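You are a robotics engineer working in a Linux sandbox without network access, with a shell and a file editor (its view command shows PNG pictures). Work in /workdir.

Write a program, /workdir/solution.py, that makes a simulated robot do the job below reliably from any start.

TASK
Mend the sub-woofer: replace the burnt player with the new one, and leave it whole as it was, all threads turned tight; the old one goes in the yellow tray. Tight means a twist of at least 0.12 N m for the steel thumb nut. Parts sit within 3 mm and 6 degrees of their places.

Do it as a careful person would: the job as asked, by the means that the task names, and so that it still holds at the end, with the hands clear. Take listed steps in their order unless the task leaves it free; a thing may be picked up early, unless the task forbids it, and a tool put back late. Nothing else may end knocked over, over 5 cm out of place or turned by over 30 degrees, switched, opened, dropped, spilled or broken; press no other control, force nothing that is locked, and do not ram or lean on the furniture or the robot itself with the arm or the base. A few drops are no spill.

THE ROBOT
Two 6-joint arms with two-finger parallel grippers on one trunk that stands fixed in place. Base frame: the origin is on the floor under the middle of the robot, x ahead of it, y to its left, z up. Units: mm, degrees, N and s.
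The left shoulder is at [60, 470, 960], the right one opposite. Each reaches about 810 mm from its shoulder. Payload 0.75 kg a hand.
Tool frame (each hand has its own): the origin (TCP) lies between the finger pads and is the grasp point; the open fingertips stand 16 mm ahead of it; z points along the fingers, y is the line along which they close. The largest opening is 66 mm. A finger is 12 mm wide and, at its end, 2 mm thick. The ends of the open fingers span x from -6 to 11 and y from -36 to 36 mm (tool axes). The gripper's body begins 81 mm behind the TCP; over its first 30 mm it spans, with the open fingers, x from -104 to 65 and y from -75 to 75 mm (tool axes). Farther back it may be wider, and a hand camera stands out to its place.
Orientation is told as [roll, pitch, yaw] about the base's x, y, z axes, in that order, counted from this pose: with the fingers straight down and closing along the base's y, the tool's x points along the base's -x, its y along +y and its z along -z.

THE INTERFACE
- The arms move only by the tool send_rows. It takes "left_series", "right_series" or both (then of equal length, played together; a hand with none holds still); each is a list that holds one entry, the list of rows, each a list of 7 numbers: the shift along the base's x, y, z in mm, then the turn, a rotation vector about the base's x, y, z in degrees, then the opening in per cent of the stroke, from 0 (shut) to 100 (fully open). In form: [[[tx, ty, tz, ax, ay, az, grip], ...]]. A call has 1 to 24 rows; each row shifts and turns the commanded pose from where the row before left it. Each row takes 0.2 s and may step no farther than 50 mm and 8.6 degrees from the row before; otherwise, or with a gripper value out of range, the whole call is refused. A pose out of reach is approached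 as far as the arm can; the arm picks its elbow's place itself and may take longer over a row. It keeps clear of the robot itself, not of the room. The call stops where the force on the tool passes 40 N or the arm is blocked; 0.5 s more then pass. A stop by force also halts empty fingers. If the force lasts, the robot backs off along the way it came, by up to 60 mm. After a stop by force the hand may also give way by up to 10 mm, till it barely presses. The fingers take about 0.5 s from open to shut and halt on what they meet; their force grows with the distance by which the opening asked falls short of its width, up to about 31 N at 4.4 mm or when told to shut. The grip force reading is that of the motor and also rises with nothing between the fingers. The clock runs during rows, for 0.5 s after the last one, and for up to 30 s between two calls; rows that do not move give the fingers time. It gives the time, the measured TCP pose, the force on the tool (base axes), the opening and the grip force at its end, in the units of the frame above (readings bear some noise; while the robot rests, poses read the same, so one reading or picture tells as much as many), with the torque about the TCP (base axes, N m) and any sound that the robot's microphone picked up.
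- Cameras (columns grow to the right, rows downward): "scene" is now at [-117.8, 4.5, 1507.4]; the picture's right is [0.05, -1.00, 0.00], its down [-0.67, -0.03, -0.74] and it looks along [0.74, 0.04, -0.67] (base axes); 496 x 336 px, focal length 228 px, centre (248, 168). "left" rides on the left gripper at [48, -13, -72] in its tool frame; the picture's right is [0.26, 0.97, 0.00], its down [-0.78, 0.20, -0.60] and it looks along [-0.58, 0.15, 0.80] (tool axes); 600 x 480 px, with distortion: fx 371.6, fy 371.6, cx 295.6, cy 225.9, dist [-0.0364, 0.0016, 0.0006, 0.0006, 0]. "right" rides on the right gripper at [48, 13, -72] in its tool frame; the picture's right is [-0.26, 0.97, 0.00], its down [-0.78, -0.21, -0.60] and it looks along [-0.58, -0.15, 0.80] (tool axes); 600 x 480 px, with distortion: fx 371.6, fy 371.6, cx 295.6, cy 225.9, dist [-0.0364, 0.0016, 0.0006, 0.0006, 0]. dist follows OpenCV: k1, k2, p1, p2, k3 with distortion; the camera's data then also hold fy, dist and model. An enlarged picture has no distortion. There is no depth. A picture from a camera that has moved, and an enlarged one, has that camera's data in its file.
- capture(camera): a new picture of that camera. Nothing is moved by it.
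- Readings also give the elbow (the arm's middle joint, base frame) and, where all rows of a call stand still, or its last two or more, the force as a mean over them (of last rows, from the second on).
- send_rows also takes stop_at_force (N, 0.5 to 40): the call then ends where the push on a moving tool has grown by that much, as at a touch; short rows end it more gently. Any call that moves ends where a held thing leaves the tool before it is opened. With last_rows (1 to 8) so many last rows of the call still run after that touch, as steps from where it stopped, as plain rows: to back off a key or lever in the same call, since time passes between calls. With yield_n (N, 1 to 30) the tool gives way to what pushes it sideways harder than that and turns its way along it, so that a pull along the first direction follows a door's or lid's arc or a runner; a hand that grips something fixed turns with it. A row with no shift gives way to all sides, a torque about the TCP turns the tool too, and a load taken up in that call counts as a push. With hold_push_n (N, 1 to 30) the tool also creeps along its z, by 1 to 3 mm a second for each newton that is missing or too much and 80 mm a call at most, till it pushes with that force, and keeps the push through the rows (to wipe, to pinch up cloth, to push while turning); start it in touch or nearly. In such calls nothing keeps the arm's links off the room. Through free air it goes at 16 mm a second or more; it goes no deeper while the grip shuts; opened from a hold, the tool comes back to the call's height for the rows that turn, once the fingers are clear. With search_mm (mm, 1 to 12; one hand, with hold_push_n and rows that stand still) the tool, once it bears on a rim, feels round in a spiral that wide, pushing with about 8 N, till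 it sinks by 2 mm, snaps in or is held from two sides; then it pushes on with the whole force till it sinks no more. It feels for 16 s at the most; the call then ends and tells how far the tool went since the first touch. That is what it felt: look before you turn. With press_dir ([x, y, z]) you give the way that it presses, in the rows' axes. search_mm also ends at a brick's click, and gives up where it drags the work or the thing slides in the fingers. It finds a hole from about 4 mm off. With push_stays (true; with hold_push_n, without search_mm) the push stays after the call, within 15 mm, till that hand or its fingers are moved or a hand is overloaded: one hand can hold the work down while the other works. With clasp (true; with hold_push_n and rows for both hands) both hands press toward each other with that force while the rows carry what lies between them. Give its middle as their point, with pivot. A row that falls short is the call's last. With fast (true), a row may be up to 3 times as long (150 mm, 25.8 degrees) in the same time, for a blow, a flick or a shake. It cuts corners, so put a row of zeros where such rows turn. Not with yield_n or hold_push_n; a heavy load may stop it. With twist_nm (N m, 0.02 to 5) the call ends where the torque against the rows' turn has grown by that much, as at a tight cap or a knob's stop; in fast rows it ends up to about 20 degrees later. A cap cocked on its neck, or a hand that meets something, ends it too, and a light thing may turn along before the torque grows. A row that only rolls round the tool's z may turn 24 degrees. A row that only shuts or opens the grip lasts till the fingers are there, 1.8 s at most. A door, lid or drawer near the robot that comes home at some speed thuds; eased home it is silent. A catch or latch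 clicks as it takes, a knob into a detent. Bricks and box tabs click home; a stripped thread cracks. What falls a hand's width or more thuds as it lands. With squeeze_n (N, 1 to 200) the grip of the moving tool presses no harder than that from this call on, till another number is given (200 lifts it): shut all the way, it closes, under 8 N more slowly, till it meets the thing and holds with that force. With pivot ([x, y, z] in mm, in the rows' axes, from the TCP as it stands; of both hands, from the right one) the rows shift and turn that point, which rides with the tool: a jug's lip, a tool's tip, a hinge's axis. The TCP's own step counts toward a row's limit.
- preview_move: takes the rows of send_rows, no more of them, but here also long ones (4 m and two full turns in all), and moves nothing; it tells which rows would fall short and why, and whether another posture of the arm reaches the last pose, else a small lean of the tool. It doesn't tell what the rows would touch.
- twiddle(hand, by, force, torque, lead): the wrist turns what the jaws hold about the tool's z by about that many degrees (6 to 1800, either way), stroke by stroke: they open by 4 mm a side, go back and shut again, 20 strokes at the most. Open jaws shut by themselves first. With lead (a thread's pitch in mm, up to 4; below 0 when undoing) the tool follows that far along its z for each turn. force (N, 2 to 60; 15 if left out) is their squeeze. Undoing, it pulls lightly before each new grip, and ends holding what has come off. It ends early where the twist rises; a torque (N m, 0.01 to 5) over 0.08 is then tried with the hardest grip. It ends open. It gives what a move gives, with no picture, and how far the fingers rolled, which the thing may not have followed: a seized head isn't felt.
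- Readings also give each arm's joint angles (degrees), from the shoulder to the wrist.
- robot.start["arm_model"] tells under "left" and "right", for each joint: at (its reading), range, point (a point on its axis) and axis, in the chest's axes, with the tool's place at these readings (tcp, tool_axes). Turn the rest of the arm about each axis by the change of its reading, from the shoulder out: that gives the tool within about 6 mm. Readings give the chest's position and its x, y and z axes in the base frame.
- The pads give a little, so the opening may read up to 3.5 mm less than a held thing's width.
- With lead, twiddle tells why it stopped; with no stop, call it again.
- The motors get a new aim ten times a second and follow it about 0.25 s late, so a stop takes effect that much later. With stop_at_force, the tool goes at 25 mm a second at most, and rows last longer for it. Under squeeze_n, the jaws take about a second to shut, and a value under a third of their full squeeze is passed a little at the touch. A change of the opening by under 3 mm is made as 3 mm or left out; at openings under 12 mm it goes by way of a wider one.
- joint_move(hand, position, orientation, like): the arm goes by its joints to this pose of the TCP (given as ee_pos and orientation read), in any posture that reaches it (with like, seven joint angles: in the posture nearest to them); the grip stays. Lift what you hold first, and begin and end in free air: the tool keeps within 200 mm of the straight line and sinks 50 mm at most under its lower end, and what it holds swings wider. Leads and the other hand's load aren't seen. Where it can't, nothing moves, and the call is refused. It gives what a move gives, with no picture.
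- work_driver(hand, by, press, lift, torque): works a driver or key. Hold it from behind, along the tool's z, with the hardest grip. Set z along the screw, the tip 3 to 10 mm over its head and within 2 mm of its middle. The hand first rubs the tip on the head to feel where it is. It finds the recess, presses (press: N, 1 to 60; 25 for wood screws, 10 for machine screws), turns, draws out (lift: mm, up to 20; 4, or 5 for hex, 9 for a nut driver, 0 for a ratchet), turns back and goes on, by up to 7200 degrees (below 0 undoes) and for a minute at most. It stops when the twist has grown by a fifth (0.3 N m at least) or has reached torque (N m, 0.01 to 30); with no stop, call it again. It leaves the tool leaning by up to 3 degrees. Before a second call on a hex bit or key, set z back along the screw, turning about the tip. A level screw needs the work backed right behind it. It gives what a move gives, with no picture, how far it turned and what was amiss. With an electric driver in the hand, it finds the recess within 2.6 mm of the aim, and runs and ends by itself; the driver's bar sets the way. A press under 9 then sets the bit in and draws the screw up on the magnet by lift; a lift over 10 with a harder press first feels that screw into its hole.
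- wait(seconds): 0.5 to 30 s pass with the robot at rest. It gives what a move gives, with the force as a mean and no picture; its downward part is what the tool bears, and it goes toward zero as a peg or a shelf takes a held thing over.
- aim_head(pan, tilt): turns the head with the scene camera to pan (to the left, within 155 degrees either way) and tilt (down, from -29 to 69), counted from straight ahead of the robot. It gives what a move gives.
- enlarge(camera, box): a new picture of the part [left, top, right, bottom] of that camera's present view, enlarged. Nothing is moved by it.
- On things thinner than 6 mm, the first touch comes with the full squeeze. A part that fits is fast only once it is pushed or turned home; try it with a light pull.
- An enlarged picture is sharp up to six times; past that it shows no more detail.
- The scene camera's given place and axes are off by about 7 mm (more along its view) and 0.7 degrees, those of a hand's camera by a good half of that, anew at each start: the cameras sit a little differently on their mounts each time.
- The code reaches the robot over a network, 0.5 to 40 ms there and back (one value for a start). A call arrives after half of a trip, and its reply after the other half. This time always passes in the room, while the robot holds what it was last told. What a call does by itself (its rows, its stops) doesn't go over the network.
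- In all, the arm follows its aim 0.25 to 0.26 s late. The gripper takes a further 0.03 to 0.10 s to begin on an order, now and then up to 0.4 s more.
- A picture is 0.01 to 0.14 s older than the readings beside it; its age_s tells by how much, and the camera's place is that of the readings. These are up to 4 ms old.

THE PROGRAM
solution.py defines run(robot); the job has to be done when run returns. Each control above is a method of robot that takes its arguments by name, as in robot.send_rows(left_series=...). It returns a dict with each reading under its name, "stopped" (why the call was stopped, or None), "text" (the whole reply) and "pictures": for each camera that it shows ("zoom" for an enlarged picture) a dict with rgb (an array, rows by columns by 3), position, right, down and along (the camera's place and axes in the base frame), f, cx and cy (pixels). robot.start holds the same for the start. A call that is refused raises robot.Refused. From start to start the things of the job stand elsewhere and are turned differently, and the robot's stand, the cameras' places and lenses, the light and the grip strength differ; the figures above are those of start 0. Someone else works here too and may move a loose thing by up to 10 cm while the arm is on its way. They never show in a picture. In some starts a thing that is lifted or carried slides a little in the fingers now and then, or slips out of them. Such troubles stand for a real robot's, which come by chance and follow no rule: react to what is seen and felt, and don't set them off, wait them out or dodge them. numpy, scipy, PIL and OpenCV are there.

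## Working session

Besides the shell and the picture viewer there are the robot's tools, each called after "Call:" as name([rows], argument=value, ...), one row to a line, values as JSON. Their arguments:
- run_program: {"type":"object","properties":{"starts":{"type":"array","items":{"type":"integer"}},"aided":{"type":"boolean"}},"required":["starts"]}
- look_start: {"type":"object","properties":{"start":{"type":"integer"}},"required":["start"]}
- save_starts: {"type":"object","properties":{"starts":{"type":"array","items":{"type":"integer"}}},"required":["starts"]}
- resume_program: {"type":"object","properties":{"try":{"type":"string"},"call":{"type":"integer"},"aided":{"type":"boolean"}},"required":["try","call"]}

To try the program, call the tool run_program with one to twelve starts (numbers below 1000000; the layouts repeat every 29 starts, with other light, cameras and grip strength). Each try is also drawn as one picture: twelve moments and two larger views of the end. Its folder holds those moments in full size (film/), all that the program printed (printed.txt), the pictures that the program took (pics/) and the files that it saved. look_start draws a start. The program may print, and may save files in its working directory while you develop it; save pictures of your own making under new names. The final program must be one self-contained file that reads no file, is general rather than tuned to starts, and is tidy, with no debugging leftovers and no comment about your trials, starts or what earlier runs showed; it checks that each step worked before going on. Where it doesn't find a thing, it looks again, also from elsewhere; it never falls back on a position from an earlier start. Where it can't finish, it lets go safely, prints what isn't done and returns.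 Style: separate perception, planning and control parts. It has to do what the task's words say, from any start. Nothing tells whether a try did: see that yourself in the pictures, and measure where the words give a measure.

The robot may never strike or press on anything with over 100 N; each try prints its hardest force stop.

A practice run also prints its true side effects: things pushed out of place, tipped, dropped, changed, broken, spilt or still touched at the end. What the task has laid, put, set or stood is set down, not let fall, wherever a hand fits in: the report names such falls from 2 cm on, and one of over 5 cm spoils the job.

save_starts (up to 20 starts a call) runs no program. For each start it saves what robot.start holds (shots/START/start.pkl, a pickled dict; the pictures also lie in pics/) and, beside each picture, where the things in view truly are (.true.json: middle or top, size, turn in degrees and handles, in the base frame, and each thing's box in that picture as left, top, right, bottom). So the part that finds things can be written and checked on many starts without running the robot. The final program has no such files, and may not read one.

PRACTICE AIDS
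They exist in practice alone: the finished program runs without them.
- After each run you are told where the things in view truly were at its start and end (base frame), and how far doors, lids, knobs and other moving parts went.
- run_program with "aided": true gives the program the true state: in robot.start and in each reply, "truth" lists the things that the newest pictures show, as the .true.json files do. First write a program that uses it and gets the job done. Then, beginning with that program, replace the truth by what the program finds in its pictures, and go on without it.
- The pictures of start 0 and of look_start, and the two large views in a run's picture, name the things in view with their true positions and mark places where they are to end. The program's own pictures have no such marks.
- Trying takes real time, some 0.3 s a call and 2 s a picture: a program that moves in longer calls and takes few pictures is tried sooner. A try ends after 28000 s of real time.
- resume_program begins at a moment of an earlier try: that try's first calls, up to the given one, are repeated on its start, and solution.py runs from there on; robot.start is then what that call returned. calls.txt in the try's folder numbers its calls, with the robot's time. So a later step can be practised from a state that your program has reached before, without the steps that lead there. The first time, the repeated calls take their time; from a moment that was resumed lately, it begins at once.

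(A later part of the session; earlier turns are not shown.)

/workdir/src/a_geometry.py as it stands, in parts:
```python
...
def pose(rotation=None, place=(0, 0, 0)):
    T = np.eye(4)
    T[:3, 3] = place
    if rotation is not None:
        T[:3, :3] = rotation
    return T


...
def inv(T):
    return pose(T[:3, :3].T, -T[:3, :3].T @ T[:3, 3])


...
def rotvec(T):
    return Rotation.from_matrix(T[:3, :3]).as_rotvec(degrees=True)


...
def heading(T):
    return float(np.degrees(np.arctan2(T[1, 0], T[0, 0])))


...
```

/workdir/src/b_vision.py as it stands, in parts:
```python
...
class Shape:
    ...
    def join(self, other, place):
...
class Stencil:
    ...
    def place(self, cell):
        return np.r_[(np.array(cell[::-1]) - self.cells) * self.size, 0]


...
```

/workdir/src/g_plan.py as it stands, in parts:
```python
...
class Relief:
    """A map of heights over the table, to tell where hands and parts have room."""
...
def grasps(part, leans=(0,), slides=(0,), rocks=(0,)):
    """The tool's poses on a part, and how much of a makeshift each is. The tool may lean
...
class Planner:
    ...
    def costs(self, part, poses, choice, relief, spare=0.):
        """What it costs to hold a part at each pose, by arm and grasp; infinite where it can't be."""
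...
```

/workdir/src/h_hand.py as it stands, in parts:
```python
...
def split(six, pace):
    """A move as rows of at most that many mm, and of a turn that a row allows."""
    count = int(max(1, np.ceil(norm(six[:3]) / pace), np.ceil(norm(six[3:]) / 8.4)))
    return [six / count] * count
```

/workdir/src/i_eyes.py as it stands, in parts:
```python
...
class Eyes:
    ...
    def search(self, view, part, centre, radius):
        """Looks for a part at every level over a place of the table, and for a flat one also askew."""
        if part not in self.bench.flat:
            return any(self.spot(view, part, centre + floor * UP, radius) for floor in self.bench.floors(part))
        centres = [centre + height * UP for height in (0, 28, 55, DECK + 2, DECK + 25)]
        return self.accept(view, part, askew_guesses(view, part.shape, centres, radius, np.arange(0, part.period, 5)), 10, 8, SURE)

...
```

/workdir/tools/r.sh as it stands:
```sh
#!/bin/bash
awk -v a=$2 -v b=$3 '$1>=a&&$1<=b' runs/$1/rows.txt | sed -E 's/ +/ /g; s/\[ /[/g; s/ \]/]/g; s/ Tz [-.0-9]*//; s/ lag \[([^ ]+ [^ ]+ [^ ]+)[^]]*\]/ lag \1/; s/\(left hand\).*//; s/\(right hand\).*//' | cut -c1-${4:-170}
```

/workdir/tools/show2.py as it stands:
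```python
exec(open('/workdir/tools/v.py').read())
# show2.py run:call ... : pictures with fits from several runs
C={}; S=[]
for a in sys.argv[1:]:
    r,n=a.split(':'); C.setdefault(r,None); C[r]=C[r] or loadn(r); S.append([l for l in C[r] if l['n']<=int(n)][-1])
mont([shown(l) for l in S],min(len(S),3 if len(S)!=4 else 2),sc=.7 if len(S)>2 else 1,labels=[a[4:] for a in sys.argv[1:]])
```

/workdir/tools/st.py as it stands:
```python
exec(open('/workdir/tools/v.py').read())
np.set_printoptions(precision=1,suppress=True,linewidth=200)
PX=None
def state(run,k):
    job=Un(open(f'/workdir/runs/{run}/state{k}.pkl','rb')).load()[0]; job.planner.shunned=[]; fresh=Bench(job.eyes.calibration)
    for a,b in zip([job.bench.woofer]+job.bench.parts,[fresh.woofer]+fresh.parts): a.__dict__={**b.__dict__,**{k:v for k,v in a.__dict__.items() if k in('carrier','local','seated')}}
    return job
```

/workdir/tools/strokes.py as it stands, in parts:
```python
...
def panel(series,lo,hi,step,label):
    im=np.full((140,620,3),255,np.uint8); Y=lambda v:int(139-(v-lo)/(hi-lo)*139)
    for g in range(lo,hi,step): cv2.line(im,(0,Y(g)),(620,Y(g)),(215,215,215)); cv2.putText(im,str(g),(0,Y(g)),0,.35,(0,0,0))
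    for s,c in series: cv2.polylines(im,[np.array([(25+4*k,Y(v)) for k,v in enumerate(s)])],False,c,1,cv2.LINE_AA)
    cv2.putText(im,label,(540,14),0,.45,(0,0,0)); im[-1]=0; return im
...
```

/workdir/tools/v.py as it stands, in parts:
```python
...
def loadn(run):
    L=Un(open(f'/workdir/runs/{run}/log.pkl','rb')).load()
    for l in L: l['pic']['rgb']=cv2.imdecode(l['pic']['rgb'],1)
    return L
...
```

Call:
run_program(starts=[87,89,92,93,94,97,103,104,105,108,112,117], aided=true)

```text
start 87: the program ran to its end; ended at 1951 s after 1233 calls; force stops 1, the hardest at 40 N; side effects: none; picture: runs/054_start87/film.png
truly, at the start (base frame, mm): new player middle [597.0, -63.0, 756.0], turned 128.0 degrees; sub-woofer face panel middle [495.0, 100.0, 870.0], turned -90.0 degrees; black control knob middle [419.0, 138.0, 890.0], turned -90.0 degrees; black control knob middle [455.0, 138.0, 890.0], turned -90.0 degrees; black control knob middle [491.0, 138.0, 890.0], turned -90.0 degrees; burnt player middle [465.0, 62.0, 866.0], turned -90.0 degrees; yellow tray top [383.0, -103.0, 744.0], turned 105.0 degrees; yellow tray middle [383.0, -103.0, 751.0], turned 105.0 degrees; small sub-woofer middle [495.0, 100.0, 817.0], turned -90.0 degrees
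truly, at the end (base frame, mm): new player middle [464.0, 76.0, 866.0], turned -96.0 degrees; clamp frame middle [463.0, 77.0, 861.0], turned -96.0 degrees; sub-woofer face panel middle [497.0, 110.0, 870.0], turned -97.0 degrees; black control knob middle [426.0, 156.0, 890.0], turned -97.0 degrees; black control knob middle [462.0, 152.0, 890.0], turned -97.0 degrees; black control knob middle [497.0, 148.0, 890.0], turned -98.0 degrees; burnt player middle [377.0, -100.0, 760.0], turned -166.0 degrees; yellow tray top [383.0, -103.0, 744.0], turned 105.0 degrees; yellow audio lead middle [383.0, 652.0, 742.0]; rear right speaker middle [575.0, 475.0, 792.0], turned -90.0 degrees
514 s10   ** MISHAP the new player does not sit in its place ['attempt', 'insert', 'check_seat']
523 s10   ** MISHAP stopped in row 1 (left hand): the force on the tool passed its limit at 40 N (the readings are from after the stop); the commanded pose is now the measured one ['grasp', 'set_grip', 'send']
1233 sx END

start 89: the program ran to its end; ended at 1838 s after 1213 calls; force stops 0; side effects: none; picture: runs/054_start89/film.png
truly, at the start (base frame, mm): new player middle [457.0, -60.0, 756.0], turned -125.0 degrees; sub-woofer face panel middle [495.0, 100.0, 870.0], turned -90.0 degrees; black control knob middle [419.0, 138.0, 890.0], turned -90.0 degrees; black control knob middle [455.0, 138.0, 890.0], turned -90.0 degrees; black control knob middle [491.0, 138.0, 890.0], turned -90.0 degrees; burnt player middle [465.0, 62.0, 866.0], turned -90.0 degrees; yellow tray top [342.0, -100.0, 744.0], turned -79.0 degrees; yellow tray middle [342.0, -100.0, 751.0], turned -79.0 degrees; small sub-woofer middle [495.0, 100.0, 817.0], turned -90.0 degrees
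truly, at the end (base frame, mm): new player middle [464.0, 72.0, 866.0], turned -95.0 degrees; clamp frame middle [465.0, 73.0, 861.0], turned -95.0 degrees; sub-woofer face panel middle [498.0, 107.0, 870.0], turned -95.0 degrees; black control knob middle [426.0, 152.0, 890.0], turned -96.0 degrees; black control knob middle [461.0, 149.0, 890.0], turned -80.0 degrees; black control knob middle [497.0, 145.0, 890.0], turned -95.0 degrees; burnt player middle [343.0, -101.0, 760.0], turned -170.0 degrees; yellow tray top [342.0, -100.0, 744.0], turned -79.0 degrees; yellow audio lead middle [383.0, 652.0, 742.0]; rear right speaker middle [575.0, 475.0, 792.0], turned -90.0 degrees
1213 sx END

start 92: the program ran to its end; ended at 927 s after 416 calls; force stops 0; side effects: sub cabinet was pushed out of place; picture: runs/054_start92/film.png
truly, at the start (base frame, mm): new player middle [528.0, -114.0, 756.0], turned 152.0 degrees; clamp frame middle [415.0, 12.0, 861.0], turned -90.0 degrees; sub-woofer face panel middle [445.0, 50.0, 870.0], turned -90.0 degrees; black control knob middle [369.0, 88.0, 890.0], turned -90.0 degrees; black control knob middle [405.0, 88.0, 890.0], turned -90.0 degrees; black control knob middle [441.0, 88.0, 890.0], turned -90.0 degrees; burnt player middle [415.0, 12.0, 866.0], turned -90.0 degrees; yellow tray top [383.0, -112.0, 744.0], turned -4.0 degrees; small sub-woofer middle [445.0, 50.0, 817.0], turned -90.0 degrees; yellow tray middle [383.0, -112.0, 751.0], turned -4.0 degrees; rear right speaker middle [525.0, 425.0, 792.0], turned -90.0 degrees
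truly, at the end (base frame, mm): new player middle [528.0, -114.0, 756.0], turned 152.0 degrees; clamp frame middle [357.0, 69.0, 861.0], turned -86.0 degrees; steel thumb nut middle [409.0, 73.0, 871.0], turned -86.0 degrees; sub-woofer face panel middle [309.0, 287.0, 758.0], turned 119.0 degrees; black control knob middle [470.0, 291.0, 747.0], turned -89.0 degrees; black control knob middle [543.0, 246.0, 747.0], turned -86.0 degrees; burnt player middle [357.0, 70.0, 866.0], turned -86.0 degrees; yellow tray top [383.0, -112.0, 744.0], turned -4.0 degrees; small sub-woofer middle [384.0, 110.0, 817.0], turned -86.0 degrees; rear right speaker middle [525.0, 425.0, 792.0], turned -90.0 degrees; front right speaker middle [525.0, 520.0, 792.0], turned -90.0 degrees; yellow audio lead middle [333.0, 602.0, 742.0]; yellow tray middle [383.0, -112.0, 751.0], turned -4.0 degrees
270 s5   ** MISHAP the face panel is not where it was expected ['come_down', 'follow', 'send']
340 s5   ** MISHAP the face panel was not found ['attempt', 'find_again', 'seek']
344 s5   ** MISHAP the face panel is not where it was expected ['lay', 'bring', 'locate']
412 s5   ** MISHAP the face panel was not found ['attempt', 'find_again', 'seek']
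416 s5   ** MISHAP the face panel is not where it was expected ['lay', 'bring', 'locate']
<run_path>.Lost: the face panel is not where it was expected

start 93: the program ran to its end; ended at 1997 s after 1246 calls; force stops 0; side effects: none; picture: runs/054_start93/film.png
truly, at the start (base frame, mm): new player middle [496.0, -46.0, 756.0], turned -176.0 degrees; sub-woofer face panel middle [445.0, 100.0, 870.0], turned -90.0 degrees; black control knob middle [369.0, 138.0, 890.0], turned -90.0 degrees; black control knob middle [405.0, 138.0, 890.0], turned -90.0 degrees; black control knob middle [441.0, 138.0, 890.0], turned -90.0 degrees; burnt player middle [415.0, 62.0, 866.0], turned -90.0 degrees; yellow tray top [363.0, -86.0, 744.0], turned -121.0 degrees; small sub-woofer middle [445.0, 100.0, 817.0], turned -90.0 degrees; yellow tray middle [363.0, -86.0, 751.0], turned -121.0 degrees; rear right speaker middle [525.0, 475.0, 792.0], turned -90.0 degrees; sub-woofer leaflet middle [718.0, 199.0, 873.0], turned -98.0 degrees
truly, at the end (base frame, mm): new player middle [414.0, 67.0, 866.0], turned -94.0 degrees; clamp frame middle [414.0, 67.0, 861.0], turned -94.0 degrees; sub-woofer face panel middle [447.0, 102.0, 870.0], turned -94.0 degrees; black control knob middle [374.0, 145.0, 890.0], turned -94.0 degrees; black control knob middle [410.0, 143.0, 890.0], turned -94.0 degrees; black control knob middle [446.0, 140.0, 890.0], turned -96.0 degrees; burnt player middle [364.0, -88.0, 760.0], turned 164.0 degrees; yellow tray top [363.0, -86.0, 744.0], turned -121.0 degrees; rear right speaker middle [525.0, 475.0, 792.0], turned -90.0 degrees; yellow audio lead middle [333.0, 652.0, 742.0]; front right speaker middle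 [525.0, 570.0, 792.0], turned -90.0 degrees; red audio lead middle [405.0, 665.0, 743.0]
1246 sx END

start 94: the program ran to its end; ended at 1983 s after 1234 calls; force stops 0; side effects: none; picture: runs/054_start94/film.png
truly, at the start (base frame, mm): new player middle [362.0, -96.0, 756.0], turned -117.0 degrees; clamp frame middle [365.0, 112.0, 861.0], turned -90.0 degrees; sub-woofer face panel middle [395.0, 150.0, 870.0], turned -90.0 degrees; black control knob middle [319.0, 188.0, 890.0], turned -90.0 degrees; black control knob middle [355.0, 188.0, 890.0], turned -90.0 degrees; black control knob middle [391.0, 188.0, 890.0], turned -90.0 degrees; burnt player middle [365.0, 112.0, 866.0], turned -90.0 degrees; yellow tray top [332.0, 7.0, 744.0], turned -9.0 degrees; yellow tray middle [332.0, 7.0, 751.0], turned -9.0 degrees; small sub-woofer middle [395.0, 150.0, 817.0], turned -90.0 degrees
truly, at the end (base frame, mm): new player middle [365.0, 110.0, 866.0], turned -90.0 degrees; clamp frame middle [365.0, 111.0, 861.0], turned -90.0 degrees; sub-woofer face panel middle [396.0, 148.0, 870.0], turned -90.0 degrees; black control knob middle [320.0, 186.0, 890.0], turned -91.0 degrees; black control knob middle [356.0, 186.0, 890.0], turned -90.0 degrees; black control knob middle [392.0, 186.0, 890.0], turned -91.0 degrees; burnt player middle [330.0, 5.0, 760.0], turned -69.0 degrees; yellow tray top [332.0, 7.0, 744.0], turned -9.0 degrees; rear right speaker middle [475.0, 525.0, 792.0], turned -90.0 degrees; front right speaker middle [475.0, 620.0, 792.0], turned -90.0 degrees; small sub-woofer middle [396.0, 148.0, 817.0], turned -90.0 degrees; yellow audio lead middle [282.0, 703.0, 742.0]
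590 s11   ** MISHAP the clamp frame does not go into its place ['attempt', 'insert', 'mate']
1234 sx END

start 97: the program ran to its end; ended at 1918 s after 1220 calls; force stops 0; side effects: none; picture: runs/054_start97/film.png
truly, at the start (base frame, mm): new player middle [605.0, -58.0, 756.0], turned -8.0 degrees; sub-woofer face panel middle [445.0, 50.0, 870.0], turned -90.0 degrees; black control knob middle [369.0, 88.0, 890.0], turned -90.0 degrees; black control knob middle [405.0, 88.0, 890.0], turned -90.0 degrees; black control knob middle [441.0, 88.0, 890.0], turned -90.0 degrees; burnt player middle [415.0, 12.0, 866.0], turned -90.0 degrees; yellow tray top [382.0, -148.0, 744.0], turned 13.0 degrees; yellow tray middle [382.0, -148.0, 751.0], turned 13.0 degrees; small sub-woofer middle [445.0, 50.0, 817.0], turned -90.0 degrees
truly, at the end (base frame, mm): new player middle [414.0, 23.0, 866.0], turned -96.0 degrees; clamp frame middle [414.0, 23.0, 861.0], turned -96.0 degrees; sub-woofer face panel middle [447.0, 57.0, 870.0], turned -96.0 degrees; black control knob middle [411.0, 99.0, 890.0], turned -121.0 degrees; black control knob middle [447.0, 95.0, 890.0], turned -124.0 degrees; burnt player middle [381.0, -151.0, 760.0], turned -78.0 degrees; yellow tray top [382.0, -148.0, 744.0], turned 13.0 degrees; yellow audio lead middle [333.0, 602.0, 742.0]; rear right speaker middle [525.0, 425.0, 792.0], turned -90.0 degrees; front right speaker middle [525.0, 520.0, 792.0], turned -90.0 degrees; red audio lead middle [405.0, 615.0, 743.0]
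1023 s16   ** MISHAP the face panel is not where it was expected ['come_down', 'follow', 'send']
1220 sx END

start 103: the program ran to its end; ended at 1861 s after 1167 calls; force stops 0; side effects: none; picture: runs/054_start103/film.png
truly, at the start (base frame, mm): new player middle [442.0, -141.0, 756.0], turned -19.0 degrees; sub-woofer face panel middle [445.0, 50.0, 870.0], turned -90.0 degrees; black control knob middle [369.0, 88.0, 890.0], turned -90.0 degrees; black control knob middle [405.0, 88.0, 890.0], turned -90.0 degrees; black control knob middle [441.0, 88.0, 890.0], turned -90.0 degrees; burnt player middle [415.0, 12.0, 866.0], turned -90.0 degrees; yellow tray top [304.0, -154.0, 744.0], turned -79.0 degrees; small sub-woofer middle [445.0, 50.0, 817.0], turned -90.0 degrees; yellow tray middle [304.0, -154.0, 751.0], turned -79.0 degrees; sub-woofer leaflet middle [703.0, 163.0, 873.0], turned -85.0 degrees; rear right speaker middle [525.0, 425.0, 792.0], turned -90.0 degrees
truly, at the end (base frame, mm): new player middle [415.0, 25.0, 866.0], turned -96.0 degrees; clamp frame middle [414.0, 25.0, 861.0], turned -96.0 degrees; sub-woofer face panel middle [449.0, 59.0, 870.0], turned -95.0 degrees; black control knob middle [377.0, 104.0, 890.0], turned -96.0 degrees; black control knob middle [412.0, 101.0, 890.0], turned -96.0 degrees; black control knob middle [448.0, 97.0, 890.0], turned -97.0 degrees; burnt player middle [301.0, -157.0, 760.0], turned -169.0 degrees; yellow tray top [304.0, -154.0, 744.0], turned -79.0 degrees; yellow audio lead middle [333.0, 602.0, 742.0]; rear right speaker middle [525.0, 425.0, 792.0], turned -90.0 degrees; front right speaker middle [525.0, 520.0, 792.0], turned -90.0 degrees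; red audio lead middle [405.0, 615.0, 743.0]; yellow tray middle [304.0, -154.0, 751.0], turned -79.0 degrees; purple jack plug middle [280.0, 714.0, 746.0], turned -180.0 degrees
1167 sx END

start 104: the program ran to its end; ended at 1732 s after 1099 calls; force stops 0; side effects: none; picture: runs/054_start104/film.png
truly, at the start (base frame, mm): new player middle [301.0, 18.0, 756.0], turned -92.0 degrees; clamp frame middle [365.0, 112.0, 861.0], turned -90.0 degrees; sub-woofer face panel middle [395.0, 150.0, 870.0], turned -90.0 degrees; black control knob middle [319.0, 188.0, 890.0], turned -90.0 degrees; black control knob middle [355.0, 188.0, 890.0], turned -90.0 degrees; black control knob middle [391.0, 188.0, 890.0], turned -90.0 degrees; burnt player middle [365.0, 112.0, 866.0], turned -90.0 degrees; yellow tray top [361.0, -67.0, 744.0], turned 3.0 degrees; yellow tray middle [361.0, -67.0, 751.0], turned 3.0 degrees; small sub-woofer middle [395.0, 150.0, 817.0], turned -90.0 degrees
truly, at the end (base frame, mm): new player middle [372.0, 97.0, 866.0], turned -90.0 degrees; clamp frame middle [372.0, 97.0, 861.0], turned -90.0 degrees; steel thumb nut middle [320.0, 96.0, 870.0], turned -65.0 degrees; steel thumb nut middle [426.0, 96.0, 870.0], turned -147.0 degrees; sub-woofer face panel middle [402.0, 134.0, 870.0], turned -90.0 degrees; black control knob middle [326.0, 172.0, 890.0], turned -101.0 degrees; black control knob middle [362.0, 172.0, 890.0], turned -90.0 degrees; black control knob middle [398.0, 172.0, 890.0], turned -90.0 degrees; burnt player middle [359.0, -69.0, 760.0], turned -103.0 degrees; yellow tray top [361.0, -67.0, 744.0], turned 3.0 degrees; rear right speaker middle [475.0, 525.0, 792.0],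 turned -90.0 degrees; front right speaker middle [475.0, 620.0, 792.0], turned -90.0 degrees; small sub-woofer middle [402.0, 134.0, 817.0], turned -90.0 degrees; yellow audio lead middle [282.0, 703.0, 742.0]
1099 sx END

start 105: the program ran to its end; ended at 1989 s after 1260 calls; force stops 0; side effects: none; picture: runs/054_start105/film.png
truly, at the start (base frame, mm): new player middle [550.0, -161.0, 756.0], turned -137.0 degrees; sub-woofer face panel middle [445.0, 0.0, 870.0], turned -90.0 degrees; black control knob middle [369.0, 38.0, 890.0], turned -90.0 degrees; black control knob middle [405.0, 38.0, 890.0], turned -90.0 degrees; black control knob middle [441.0, 38.0, 890.0], turned -90.0 degrees; burnt player middle [415.0, -38.0, 866.0], turned -90.0 degrees; yellow tray top [341.0, -204.0, 744.0], turned -88.0 degrees; yellow tray middle [341.0, -204.0, 751.0], turned -88.0 degrees; small sub-woofer middle [445.0, 0.0, 817.0], turned -90.0 degrees
truly, at the end (base frame, mm): new player middle [417.0, -42.0, 866.0], turned -85.0 degrees; clamp frame middle [418.0, -41.0, 861.0], turned -85.0 degrees; sub-woofer face panel middle [444.0, -2.0, 870.0], turned -85.0 degrees; black control knob middle [365.0, 30.0, 890.0], turned -90.0 degrees; black control knob middle [401.0, 33.0, 890.0], turned -85.0 degrees; black control knob middle [437.0, 36.0, 890.0], turned -86.0 degrees; burnt player middle [339.0, -203.0, 760.0], turned 4.0 degrees; yellow tray top [341.0, -204.0, 744.0], turned -87.0 degrees; yellow audio lead middle [332.0, 553.0, 742.0]; red audio lead middle [405.0, 565.0, 743.0]; front right speaker middle [525.0, 470.0, 792.0], turned -90.0 degrees; rear right speaker middle [525.0, 375.0, 792.0], turned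 -90.0 degrees; purple jack plug middle [280.0, 664.0, 746.0], turned -180.0 degrees; yellow tray middle [341.0, -204.0, 751.0], turned -87.0 degrees; yellow jack plug middle [314.0, 664.0, 746.0], turned -178.0 degrees; test player middle [525.0, 583.0, 777.0], turned -90.0 degrees
526 s10   ** MISHAP the new player does not go into its place ['attempt', 'insert', 'mate']
1096 s17   ** MISHAP the knob 1 is not where it was expected ['pick', 'grasp', 'confirm']
1260 sx END

start 108: the program ran to its end; ended at 842 s after 446 calls; force stops 0; side effects: sub cabinet was pushed out of place; sub dead is still touched; picture: runs/054_start108/film.png
truly, at the start (base frame, mm): new player middle [482.0, -175.0, 756.0], turned -75.0 degrees; sub-woofer face panel middle [445.0, 0.0, 870.0], turned -90.0 degrees; black control knob middle [369.0, 38.0, 890.0], turned -90.0 degrees; black control knob middle [405.0, 38.0, 890.0], turned -90.0 degrees; black control knob middle [441.0, 38.0, 890.0], turned -90.0 degrees; burnt player middle [415.0, -38.0, 866.0], turned -90.0 degrees; yellow tray top [353.0, -197.0, 744.0], turned -102.0 degrees; small sub-woofer middle [445.0, 0.0, 817.0], turned -90.0 degrees; yellow tray middle [353.0, -197.0, 751.0], turned -102.0 degrees
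truly, at the end (base frame, mm): new player middle [482.0, -175.0, 756.0], turned -75.0 degrees; clamp frame middle [324.0, 85.0, 861.0], turned 107.0 degrees; steel thumb nut middle [287.0, 79.0, 856.0], turned -44.0 degrees; steel thumb nut middle [335.0, 87.0, 858.0], turned -97.0 degrees; sub-woofer face panel middle [350.0, 313.0, 768.0], turned 39.0 degrees; burnt player middle [333.0, 42.0, 866.0], turned -82.0 degrees; yellow tray top [353.0, -197.0, 744.0], turned -102.0 degrees; small sub-woofer middle [356.0, 84.0, 817.0], turned -82.0 degrees; yellow tray middle [353.0, -197.0, 751.0], turned -102.0 degrees; rear right speaker middle [525.0, 375.0, 792.0], turned -90.0 degrees; sub-woofer leaflet middle [706.0, 97.0, 873.0], turned -96.0 degrees; front right speaker middle [525.0, 470.0, 792.0], turned -90.0 degrees
245 s5   ** MISHAP the face panel is not where it was expected ['come_down', 'follow', 'send']
411 s8   ** MISHAP the clamp frame is not where it was expected ['come_down', 'follow', 'send']
422 s8   ** MISHAP something is in the way of the left hand ['pick', 'grasp', 'settle']
430 s8   ** MISHAP something is in the way of the left hand ['pick', 'grasp', 'settle']
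437 s8   ** MISHAP something is in the way of the left hand ['pick', 'grasp', 'settle']
446 s8   ** MISHAP something is in the way of the left hand ['pick', 'grasp', 'settle']
<run_path>.Mishap: something is in the way of the left hand

start 112: the program ran to its end; ended at 1843 s after 1188 calls; force stops 0; side effects: none; picture: runs/054_start112/film.png
truly, at the start (base frame, mm): new player middle [494.0, -19.0, 756.0], turned 13.0 degrees; clamp frame middle [465.0, 112.0, 861.0], turned -90.0 degrees; sub-woofer face panel middle [495.0, 150.0, 870.0], turned -90.0 degrees; black control knob middle [419.0, 188.0, 890.0], turned -90.0 degrees; black control knob middle [455.0, 188.0, 890.0], turned -90.0 degrees; black control knob middle [491.0, 188.0, 890.0], turned -90.0 degrees; burnt player middle [465.0, 112.0, 866.0], turned -90.0 degrees; yellow tray top [387.0, -5.0, 744.0], turned -90.0 degrees; yellow tray middle [387.0, -5.0, 751.0], turned -90.0 degrees; small sub-woofer middle [495.0, 150.0, 817.0], turned -90.0 degrees
truly, at the end (base frame, mm): new player middle [469.0, 111.0, 866.0], turned -87.0 degrees; clamp frame middle [468.0, 111.0, 861.0], turned -87.0 degrees; sub-woofer face panel middle [497.0, 150.0, 870.0], turned -87.0 degrees; black control knob middle [419.0, 184.0, 890.0], turned -103.0 degrees; black control knob middle [455.0, 186.0, 890.0], turned -90.0 degrees; black control knob middle [491.0, 187.0, 890.0], turned -88.0 degrees; burnt player middle [385.0, -8.0, 760.0], turned 180.0 degrees; yellow tray top [387.0, -5.0, 744.0], turned -90.0 degrees
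1188 sx END

start 117: the program ran to its end; ended at 1994 s after 1280 calls; force stops 0; side effects: none; picture: runs/054_start117/film.png
truly, at the start (base frame, mm): new player middle [567.0, -189.0, 756.0], turned 73.0 degrees; clamp frame middle [415.0, -88.0, 861.0], turned -90.0 degrees; sub-woofer face panel middle [445.0, -50.0, 870.0], turned -90.0 degrees; black control knob middle [369.0, -12.0, 890.0], turned -90.0 degrees; black control knob middle [405.0, -12.0, 890.0], turned -90.0 degrees; black control knob middle [441.0, -12.0, 890.0], turned -90.0 degrees; burnt player middle [415.0, -88.0, 866.0], turned -90.0 degrees; yellow tray top [404.0, -205.0, 744.0], turned 178.0 degrees; small sub-woofer middle [445.0, -50.0, 817.0], turned -90.0 degrees; yellow tray middle [404.0, -205.0, 751.0], turned 178.0 degrees; rear right speaker middle [525.0, 325.0, 792.0], turned -90.0 degrees
truly, at the end (base frame, mm): new player middle [411.0, -75.0, 866.0], turned -98.0 degrees; clamp frame middle [412.0, -75.0, 861.0], turned -96.0 degrees; steel thumb nut middle [464.0, -82.0, 870.0], turned 118.0 degrees; sub-woofer face panel middle [446.0, -42.0, 870.0], turned -97.0 degrees; black control knob middle [411.0, 1.0, 890.0], turned -97.0 degrees; black control knob middle [447.0, -3.0, 890.0], turned -109.0 degrees; burnt player middle [401.0, -206.0, 760.0], turned -92.0 degrees; yellow tray top [404.0, -205.0, 744.0], turned 178.0 degrees; yellow audio lead middle [333.0, 502.0, 742.0]; red audio lead middle [405.0, 515.0, 743.0]; front right speaker middle [525.0, 420.0, 792.0], turned -90.0 degrees; rear right speaker middle [525.0, 325.0, 792.0], turned -90.0 degrees; test player middle [525.0, 533.0, 777.0], turned -90.0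 degrees; yellow tray middle [404.0, -205.0, 751.0], turned 178.0 degrees
1280 sx END
```

```bash
cd /workdir; cat > /tmp/t.py <<'EOF'
import re,glob,numpy as np
from collections import defaultdict
E=defaultdict(list); N=0
for f in sorted(glob.glob('/workdir/runs/0[45]*/full.txt')):
    run=f.split('/')[-2]
    if run[:3] in('048','050'): continue
    N+=1; st=''; prev=None; n=0
    for l in open(f):
        if 'STEP' in l: st=l.split(None,4)[4].strip(); nm=[w for w in('knob','panel','nut','frame','burnt','new','reach') if w in st]; nm=nm[0] if nm else ''; prev=None
        if '  pull' in l: prev=np.zeros(6)
        if '  see ' in l: prev=None
        m=re.search(r'load m(\S+) n\d+ \[(.*)\]',l)
        if m and prev is not None:
            v=np.array(m[2].split(),float); d=v-prev; prev=v
            if d[2]>1.8 or abs(d[0])>2.5: E[run].append('%s %.1f/%.1f/%.0f'%(nm,d[0],d[2],d[4]))
        if 'MISHAP' in l and "'send']" in l and 'not where' in l: E[run].append(nm.upper())
print(N,len(E))
for r,e in E.items(): print(r[1:3],r[9:],'; '.join(e))
EOF
python3 /tmp/t.py | cut -c1-200
```

```text
87 35
42 10 new -1.7/1.9/0; panel -0.1/3.5/-0
42 12 reach 0.5/7.4/2
42 2 panel 2.9/-1.0/-3; panel -2.8/0.9/5; panel 3.0/-0.8/-4; panel -2.9/0.8/5; panel 1.5/6.8/-6
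44 12 FRAME
44 16 frame -4.7/2.2/-2; frame 1.1/2.3/-0; nut 0.1/3.5/-0; PANEL
44 7 FRAME; PANEL
44 8 new -1.6/2.3/-1; new -2.0/2.1/-2
47 11 PANEL; PANEL; PANEL
47 16 PANEL
47 19 FRAME
47 26 panel -0.3/3.5/-4; frame 0.1/2.1/1
47 3 FRAME
47 9 new 3.3/1.6/6
49 3 panel 0.1/5.4/-1; new -1.5/2.0/-0
51 58 new -1.9/2.4/-0
51 59 frame -0.4/2.2/0; PANEL
51 61 panel 0.7/2.4/-0
51 63 frame 4.5/-3.1/0
51 67 panel -0.0/3.5/-3
51 69 panel 0.6/3.7/4
51 70 REACH
52 76 new -2.0/2.0/-3
52 80 knob 1.0/7.2/-1
53 100 reach -1.6/2.0/-1
53 81 new -1.8/2.2/-0
53 84 panel 0.5/1.9/1
53 85 FRAME
53 90 panel 0.5/2.6/2; frame -0.4/3.0/1; FRAME; panel -0.3/4.7/-1
53 98 reach -0.1/6.7/2; panel -0.2/1.9/-3; burnt 0.8/3.5/2
54 103 burnt 2.0/4.5/1; new 1.0/4.4/2
54 104 new -2.0/2.7/-0
54 108 PANEL; FRAME
54 87 new 5.3/-2.2/5
54 92 PANEL
54 97 PANEL
```

```bash
cd /workdir; for r in 044_start16 044_start7 047_start11 047_start16 051_start59 054_start92 054_start97 054_start108 051_start70 053_start85; do grep -B1 "left the tool" runs/$r/rows.txt | grep -v '^--' | sed 's/  */ /g; s/\[ /[/g' | awk -v r=$r '{s=$0; sub(/ F \[.*lag \[[^]]*\]/,"",s); sub(/\(.*/,"",s); print r,s}' | cut -c1-150; done
```

```text
044_start16 1009 1736.1 l 4 [-4.7 1.7 15. 0.4 1. 0.1] tip [-37.5 285.7 55.1]
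044_start16 1010 1738.1 l 28 [-16.5 4.2 -6.2 1.2 1. 7.4] tip [-36.6 284.8 116.2] stopped in row 4 
044_start7 552 982.6 l 4 [-2.4 1.2 15. 0.3 0.5 0. ] tip [-45.1 172.3 51.5]
044_start7 553 984.7 l 26 [15.3 -209.5 104.1 -0.4 2. 31.7] tip [-44.6 171.3 152.3] stopped in row 6 
044_start7 1054 1732.9 l 4 [-2.3 0.8 15. 0.2 0.5 0. ] tip [52.4 189.7 52.3]
044_start7 1055 1734.8 l 26 [0.9 -190.5 110. 0.8 2. 1. ] tip [55.1 188.4 137.4] stopped in row 5 
047_start11 282 406.5 l 4 [-0.8 0.6 15. 0.3 0.4 -0. ] tip [64.8 -7.8 172.1]
047_start11 283 410.7 l 26 [-23. 176.5 -143.6 2.1 1.6 1.8] tip [56.6 175.3 137.1] heard: thud stopped in row 16 
047_start11 308 443.9 l 4 [-4.5 1.1 15. 0.3 1. -0. ] tip [66.7 172.6 50.5]
047_start11 309 446.0 l 28 [-14.6 -1. -14.9 1. 2.9 15. ] tip [70. 172.8 150.7] stopped in row 6 
047_start11 1026 1667.1 l 2 [0.2 0.7 3. -0.1 -0.2 0. ] tip [57.4 173. 36.2]
047_start11 1027 1668.8 l 4 [-4.5 1.2 15. 0.3 1. -0. ] tip [53.9 174.3 54.4] stopped in row 4 
047_start16 276 407.0 l 4 [-0.4 0.4 15. 0.2 0.2 0. ] tip [63.6 -4.5 173.6]
047_start16 277 410.7 l 37 [-98.4 283.5 -142. -1.6 0.9 88.8] tip [8.2 176.4 212.4] stopped in row 14 
051_start59 1160 1807.3 l 8 [-0.6 0.2 -1.8 0. 0. 0. ] tip [61.1 -1.7 155.9]
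051_start59 1161 1808.8 l 8 [0.6 -0.4 2.4 0. 0. 0. ] tip [62.2 0.7 181.5] stopped in row 3 
054_start92 269 384.9 l 4 [0.5 -0.4 19. -0.2 -0.2 -0. ] tip [63.5 -4.2 168.9]
054_start92 270 388.1 l 33 [-109. 278.2 -138.9 1.5 0.9 90.2] tip [19.1 150.6 216.8] stopped in row 11 
054_start97 1022 1645.1 l 4 [-5.6 1.8 15. 0.4 1.2 0. ] tip [-34.8 286.9 54.3]
054_start97 1023 1649.3 l 34 [94. -287.5 115.8 4.3 1.2 -88.9] tip [5.1 175.2 219.5] stopped in row 16 
054_start108 244 358.9 l 4 [0.9 -0.8 20.8 -0.4 -0.4 -0. ] tip [65.1 -10.6 177.9]
054_start108 245 363.8 l 32 [-75.8 277.7 -140.2 -0.4 1.6 88.9] tip [36.9 276.2 198.2] heard: thud stopped in row 19 
054_start108 410 771.6 l 4 [-0.4 0.6 15. 0.2 0.2 0. ] tip [-30.4 -35.4 152.7]
054_start108 411 773.3 l 15 [84.3 55.8 -41.7 2.2 1.8 0.2] tip [29.1 -10.5 182. ] stopped in row 5 
051_start70 69 124.6 l 4 [-1.2 1.2 16. 0.3 0.2 -0. ] tip [-85.8 157.7 38.9]
051_start70 71 133.1 l 44 [-12.6 254.1 -9.6 -2.4 3.5 127.7] tip [-98.6 412.4 135.3] heard: thud stopped in row 10 
053_start85 539 925.0 l 2 [-0.1 0.1 3. -0.1 -0.1 0. ] tip [64.4 0. 123.1]
053_start85 540 927.0 l 4 [-1.3 1.1 15. 0.4 0.5 -0. ] tip [62.9 0.8 139.2] stopped in row 4 
```

```bash
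cd /workdir && sed -n '/STEP 8 /,$p' runs/054_start108/full.txt | cut -c1-140 | head -16; sed -n '/STEP 10 /,/STEP 11 /p' runs/054_start87/full.txt | cut -c1-130;  python3 tools/show2.py 054_start108:417 054_start108:421 054_start87:514 054_start87:520
```

```text
 390  746 STEP 8 lift off the clamp frame
 396  758   load m0.59 n220 [-0.7  0.2  0.5  0.4 -0.1  0.1] w 37.0
 409  770   pull (25, 16, 28) True Fmin -5.0 w 37.0
 411  773   ! stopped in row 5 (left hand): the held thing left the tool; the commanded pose is now the measured one stopped in row 5 (left 
 411  773   ** MISHAP the clamp frame is not where it was expected ['come_down', 'follow', 'send']
 417  781   see clamp frame 0.83 [-62.9   6.5 -68.1   8.9] tilt [3.2 5.7] box [-32.4   6.6 117.6]
 417  781   leg left stance [0. 0. 0.] lean 0 12.0 [427.7  88.8] -170 True
 420  791   sight m0.54 n436 [-1.   0.1 -0.  -0.2]
 420  791   see clamp frame 0.82 [-0.1 -0.7 -0.6  0.1] tilt [3.1 6.6] box [-32.6   5.9 117. ]
 422  796   ** MISHAP something is in the way of the left hand ['pick', 'grasp', 'settle']
 425  799   leg left stance [0. 0. 0.] lean 20 20.0 [426.7  88.7] 9 True
 427  803   see clamp frame 0.82 [ 0.6  0.4 -0.1  0. ] tilt [3.3 6.7] box [-32.    6.2 116.9]
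 430  809   ** MISHAP something is in the way of the left hand ['pick', 'grasp', 'settle']
 433  813   leg left stance [0. 0. 0.] lean 0 36.0 [427.4  88.2] 9 True
 436  821   see clamp frame 0.84 [ 0.2  0.3 -0.  -0.3]
 437  824   ** MISHAP something is in the way of the left hand ['pick', 'grasp', 'settle']
 454  824 STEP 10 put in the new player
 454  824   leg right stance [0. 0. 0.] lean 30 30.0 [ 500. -115.] -60 False
 458  834   see new player 0.68 [ 0.8  0.4 -0.3  0.5]
 458  834   leg right stance [0. 0. 0.] lean 30 30.0 [ 500. -115.] -60 False
 460  839   see new player 0.75 [ 1.6  0.1 -1.  -0.3]
 464  844   load m0.68 n263 [-0.6 -0.   0.4  0.7  0.4 -0.3] w 20.8
 467  847   pull (5, 16, 8) True Fmin -3.2 w 20.8
 468  848   leg right stance [0. 0. 0.] lean 30 30.0 [ 500. -115.] -60 False
 471  857   load m0.67 n263 [-0.3 -0.1  0.6 -0.1 -0.   0.1] w 20.8
 476  863   sink left -1.3 xy [-3.4 -1.1] F [8.7 4.8 7.1]
 483  873   see new player 0.66 [ 0.5 -1.   0.8 -0.2]
 483  873   leg left stance [0. 0. 0.] lean 50 50.0 [386.2 108.4] 1 True
 486  883   see new player 0.69 [0.5 0.6 0.4 0.1]
 486  883   leg left stance [8. 0. 0.] lean 50 50.0 [386.2 108.4] 1 True
 488  888   see new player 0.68 [ 1.6 -2.  -0.6  0. ]
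 492  893   load m0.48 n297 [-3.4 -0.5 -0.1 -0.1 -0.6  0.2] w 21.1
 495  896   pull (5, 16, 8) True Fmin -7.0 w 21.1
 496  898   leg left stance [0. 0. 0.] lean 50 50.0 [386.2 108.4] 1 True
 499  904   load m0.60 n306 [ 5.3  0.2 -2.2  2.2  5.  -1.3] w 21.1
 500  904   sight m0.54 n271 [-0.  -0.4 -0.   0.4]
 508  916   sink left 0.2 xy [-1.9 -0.1] F [-1.9  4.7  7. ]
 514  924   see new player 0.66 [3.8 0.  1.6 0. ]
 514  924   seat new player [ 5.4 -0.   1.9  0.   0.  -0.3]
 514  924   ** MISHAP the new player does not sit in its place ['attempt', 'insert', 'check_seat']
 516  926   leg left stance [0. 0. 0.] lean 0 0.0 [385.9 107.8] 1 True
 518  930   see new player 0.67 [-1.4  0.1  1.7  0.3]
 522  938   settle 4 [ 0.3  1.1 -1.2] [-0.4 -0.4  0.3] slack 95
 523  939   ! stopped in row 1 (left hand): the force on the tool passed its limit at 40 N (the readings are from after the stop);
 523  939   ** MISHAP stopped in row 1 (left hand): the force on the tool passed its limit at 40 N (the readings are from after th
 528  944   leg left stance [0. 0. 0.] lean 30 30.0 [385.4 107.8] 1 True
 530  948   see new player 0.67 [-0.1  0.9 -0.4 -0. ]
 534  953   load m0.59 n272 [ 1.1 -0.1  0.   0.1 -2.3 -0.1] w 20.8
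 541  960   pull (5, 16, 8) True Fmin -4.7 w 20.8
 542  961   leg left stance [0. 0. 0.] lean 30 30.0 [386.  108.1] 1 True
 544  963   load m0.68 n268 [ 0.2 -0.8 -0.6  2.1 -1.3 -1. ] w 20.8
 550  974   settle 5 [ 0.8  0.2 -0.7] [ 0.1 -0.   0. ] slack 150
 554  978   sink left 0.7 xy [0.7 1.3] F [-2.6 -0.2  9.1]
 560  986   see new player 0.71 [ 0.7  1.  -1.2 -0. ]
 560  986   seat new player [-0.1 -0.4 -0.4  0.   0.  -0.3]
 560  986 STEP 11 put back the clamp frame
```

View /workdir/view/a.jpg

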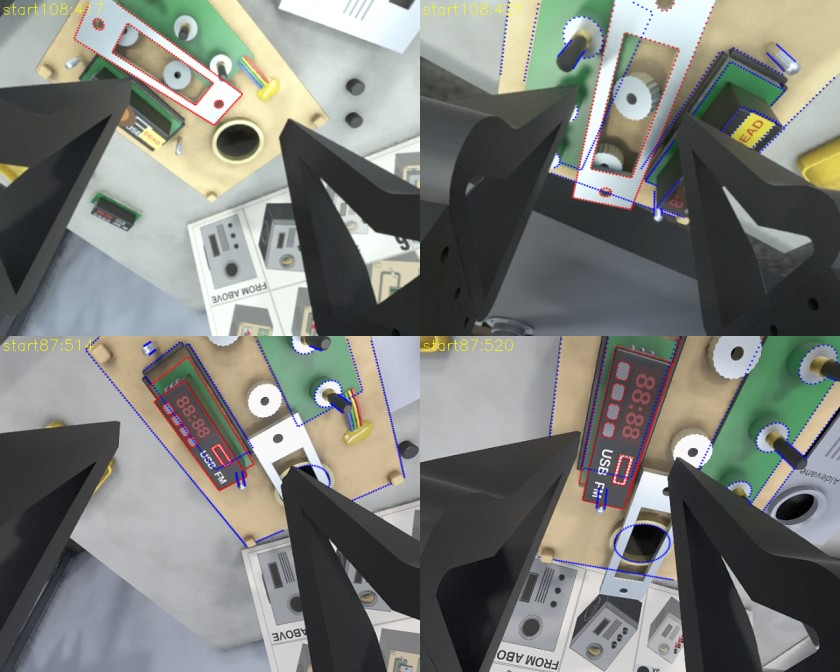

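```bash
cd /workdir; cat > /tmp/t.py <<'EOF'
exec(open('/workdir/tools/st.py').read())
out=[]
for f in sorted(glob.glob('/workdir/runs/05[2-4]_*/state6.pkl')):
    r=f.split('/')[-2]; j=state(r,6); b=j.bench; T=inv(b.woofer.pose)@b.panel.pose
    out.append((int(r[9:])%29,'(%d,%d)%d'%(*T[:2,3],heading(T))))
print(*['%d:%s'%o for o in sorted(out)])
j=state('054_start108',8); b=j.bench; p=b.frame; pl=j.planner
L=loadn('054_start108'); l=[l for l in L if l['n']==420][0]; T=l['pose']@l['fits'][-1][1]; box=l['pose']@l['fits'][0][1]
p.place(b.woofer.pose@inv(box)@T,b.woofer); print(p.local[:3,3],rotvec(p.local)); rel=Relief(b,p)
for s in (0,-12,12,-24,24,-36,36,-50,50):
    ch=grasps(p,(0,-20,20),(s,)); print(s,*[pl.costs(p,[p.pose],ch,rel,sp)[0,0] for sp in(10,0,-6)])
EOF
python3 /tmp/t.py; tools/r.sh 054_start108 418 446 | cut -c1-110
```

```text
0:(-11,177)0 1:(41,214)90 1:(42,209)90 2:(-19,186)0 2:(-29,185)0 3:(-5,184)0 4:(-14,179)0 6:(-59,219)90 7:(-12,183)0 7:(-8,180)0 8:(-18,179)0 10:(-21,214)90 10:(-22,215)89 11:(0,172)0 12:(16,177)0 13:(14,206)90 14:(8,186)2 15:(-30,185)0 16:(-17,219)89 16:(-36,220)90 17:(-15,183)0 18:(29,217)89 18:(44,212)89 19:(-17,185)0 20:(-29,215)89 21:(28,235)119 21:(35,210)89 22:(24,216)90 23:(-30,186)0 24:(-7,191)0 25:(-2,187)0 25:(28,185)0 26:(-19,218)90 27:(-9,181)0 28:(-28,186)0
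[-32.5   5.9 117.7] [2.6 6.8 8.4]
0 [inf inf inf inf inf inf] [inf inf inf inf inf inf] [ inf  inf  inf 12.7  inf 32.7]
-12 [inf inf inf inf inf inf] [inf inf inf inf inf inf] [inf inf inf inf inf inf]
12 [inf inf inf inf inf inf] [ inf  inf 37.7  inf  inf 45.1] [ inf  inf 37.7 25.  45.  45.1]
-24 [inf inf inf inf inf inf] [inf inf inf inf inf inf] [inf inf inf inf inf inf]
24 [inf inf inf inf inf inf] [inf inf inf inf inf inf] [inf inf inf inf inf inf]
-36 [inf inf inf inf inf inf] [42.6 62.6  inf  inf  inf  inf] [42.6 62.6  inf  inf  inf  inf]
36 [inf inf inf inf inf inf] [inf inf inf inf inf inf] [inf inf inf inf inf inf]
-50 [56.9 76.8  inf  inf  inf  inf] [56.9 76.8 76.9  inf  inf 81.4] [56.9 76.8 76.9 61.4  inf 81.4]
50 [ inf  inf  inf  inf 94.1  inf] [ inf  inf 86.1 64.1 94.1 84.1] [55.   inf 86.1 64.1 94.1 84.1]
419 790.7 l 25 [0.4 -27. -88.7 -3.1 14.2 -112.1] tip [-21.9 9.5 139.2] F [0.5 -0.3 2.6] w 44.9 lag 0.8 -0.5 -4
421 793.6 l 8 [-0.8 -2. -10.7 0. 0. 0.] tip [-20.9 7.8 129.3] F [0.8 -0.8 2.5] w 44.9 lag -1.1 -0.6 -0.7
422 795.7 l 8 [-1.2 -0.6 -12.7 0. 0. 0.] tip [-21.3 8. 121.1] F [0.2 1.9 10.] w 44.2 lag -0.6 -0.7 -4.4
423 797.9 l 8 [2.4 -3.4 58.9 -1.3 -0.9 0.] tip [-22.7 6.4 156.7] F [0.7 -0.5 -4.5] w 44.9 lag 3. -1.5 23.2
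426 802.7 l 14 [-14.6 -1.2 -31.7 6.1 -18. -1.4] tip [-31.1 7.1 141.1] F [0.6 -0.1 2.6] w 44.9 lag 0.5 1. 5.
428 805.1 l 8 [0.2 -1.3 -10.2 0. 0. 0.] tip [-32.8 5.4 134.2] F [0.6 -1.8 4.1] w 44.9 lag 1. 0.9 -3.3
429 807.3 l 8 [0.7 0.7 -2.8 0. 0. 0.] tip [-31.9 6.2 132.9] F [-1.2 1.4 9.8] w 44.2 lag 0. -0.2 -1.5
430 809.4 l 8 [0.2 -0.1 -14.1 0. 0. 0.] tip [-30.9 6. 131.3] F [-7.3 9. 26.5] w 42.2 lag -0.7 -0.1 -12.5
431 811.5 l 8 [3.8 -4. 59.4 -1.4 -1.3 -0.1] tip [-29.8 5.1 158.2] F [1. -1. -4.3] w 44.9 lag 2.5 -3.3 32.3
435 821.4 l 35 [-32.6 -2.3 -32. -17. 2. 178.7] tip [-64.7 2.5 144.6] F [0.4 -0.6 2.8] w 44.9 lag 0. -0.8 16.3
437 823.8 l 8 [-2.1 1.4 -13.8 -1.1 -1.7 -0.9] tip [-66.5 0.5 134.4] F [0.5 0.9 11.] w 44.2 lag 0.5 1.1 -3.6
438 825.9 l 8 [2.2 -3.8 58.4 -1.4 -0.8 0.] tip [-68.3 -0.8 172.4] F [1.6 -0.4 -3.5] w 44.9 lag 3.2 -2.3 20.4
442 835.1 l 33 [29.9 15.1 -48.4 -11.1 10.2 -179.1] tip [-31.1 7.9 141.5] F [0.8 -0.7 2.6] w 44.9 lag -1.4 -1.3
444 838.0 l 8 [-3. -2.8 -11.6 -0.5 1.3 -0.3] tip [-32.7 5.1 133.3] F [1.1 -1.1 6.5] w 44.6 lag -1.2 0.3 -3.2
445 840.2 l 8 [-1.1 0.3 -2.7 0. 0. 0.] tip [-34.1 6.1 129.6] F [1.3 -0. 9.2] w 44.6 lag 0.4 -0.3 1.
446 842.3 l 8 [0.2 -0.3 -11.6 0. 0. 0.] tip [-34. 6.2 128.8] F [-3.9 7.2 22.5] w 42.9 lag 0.2 -0.6 -10.7
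```

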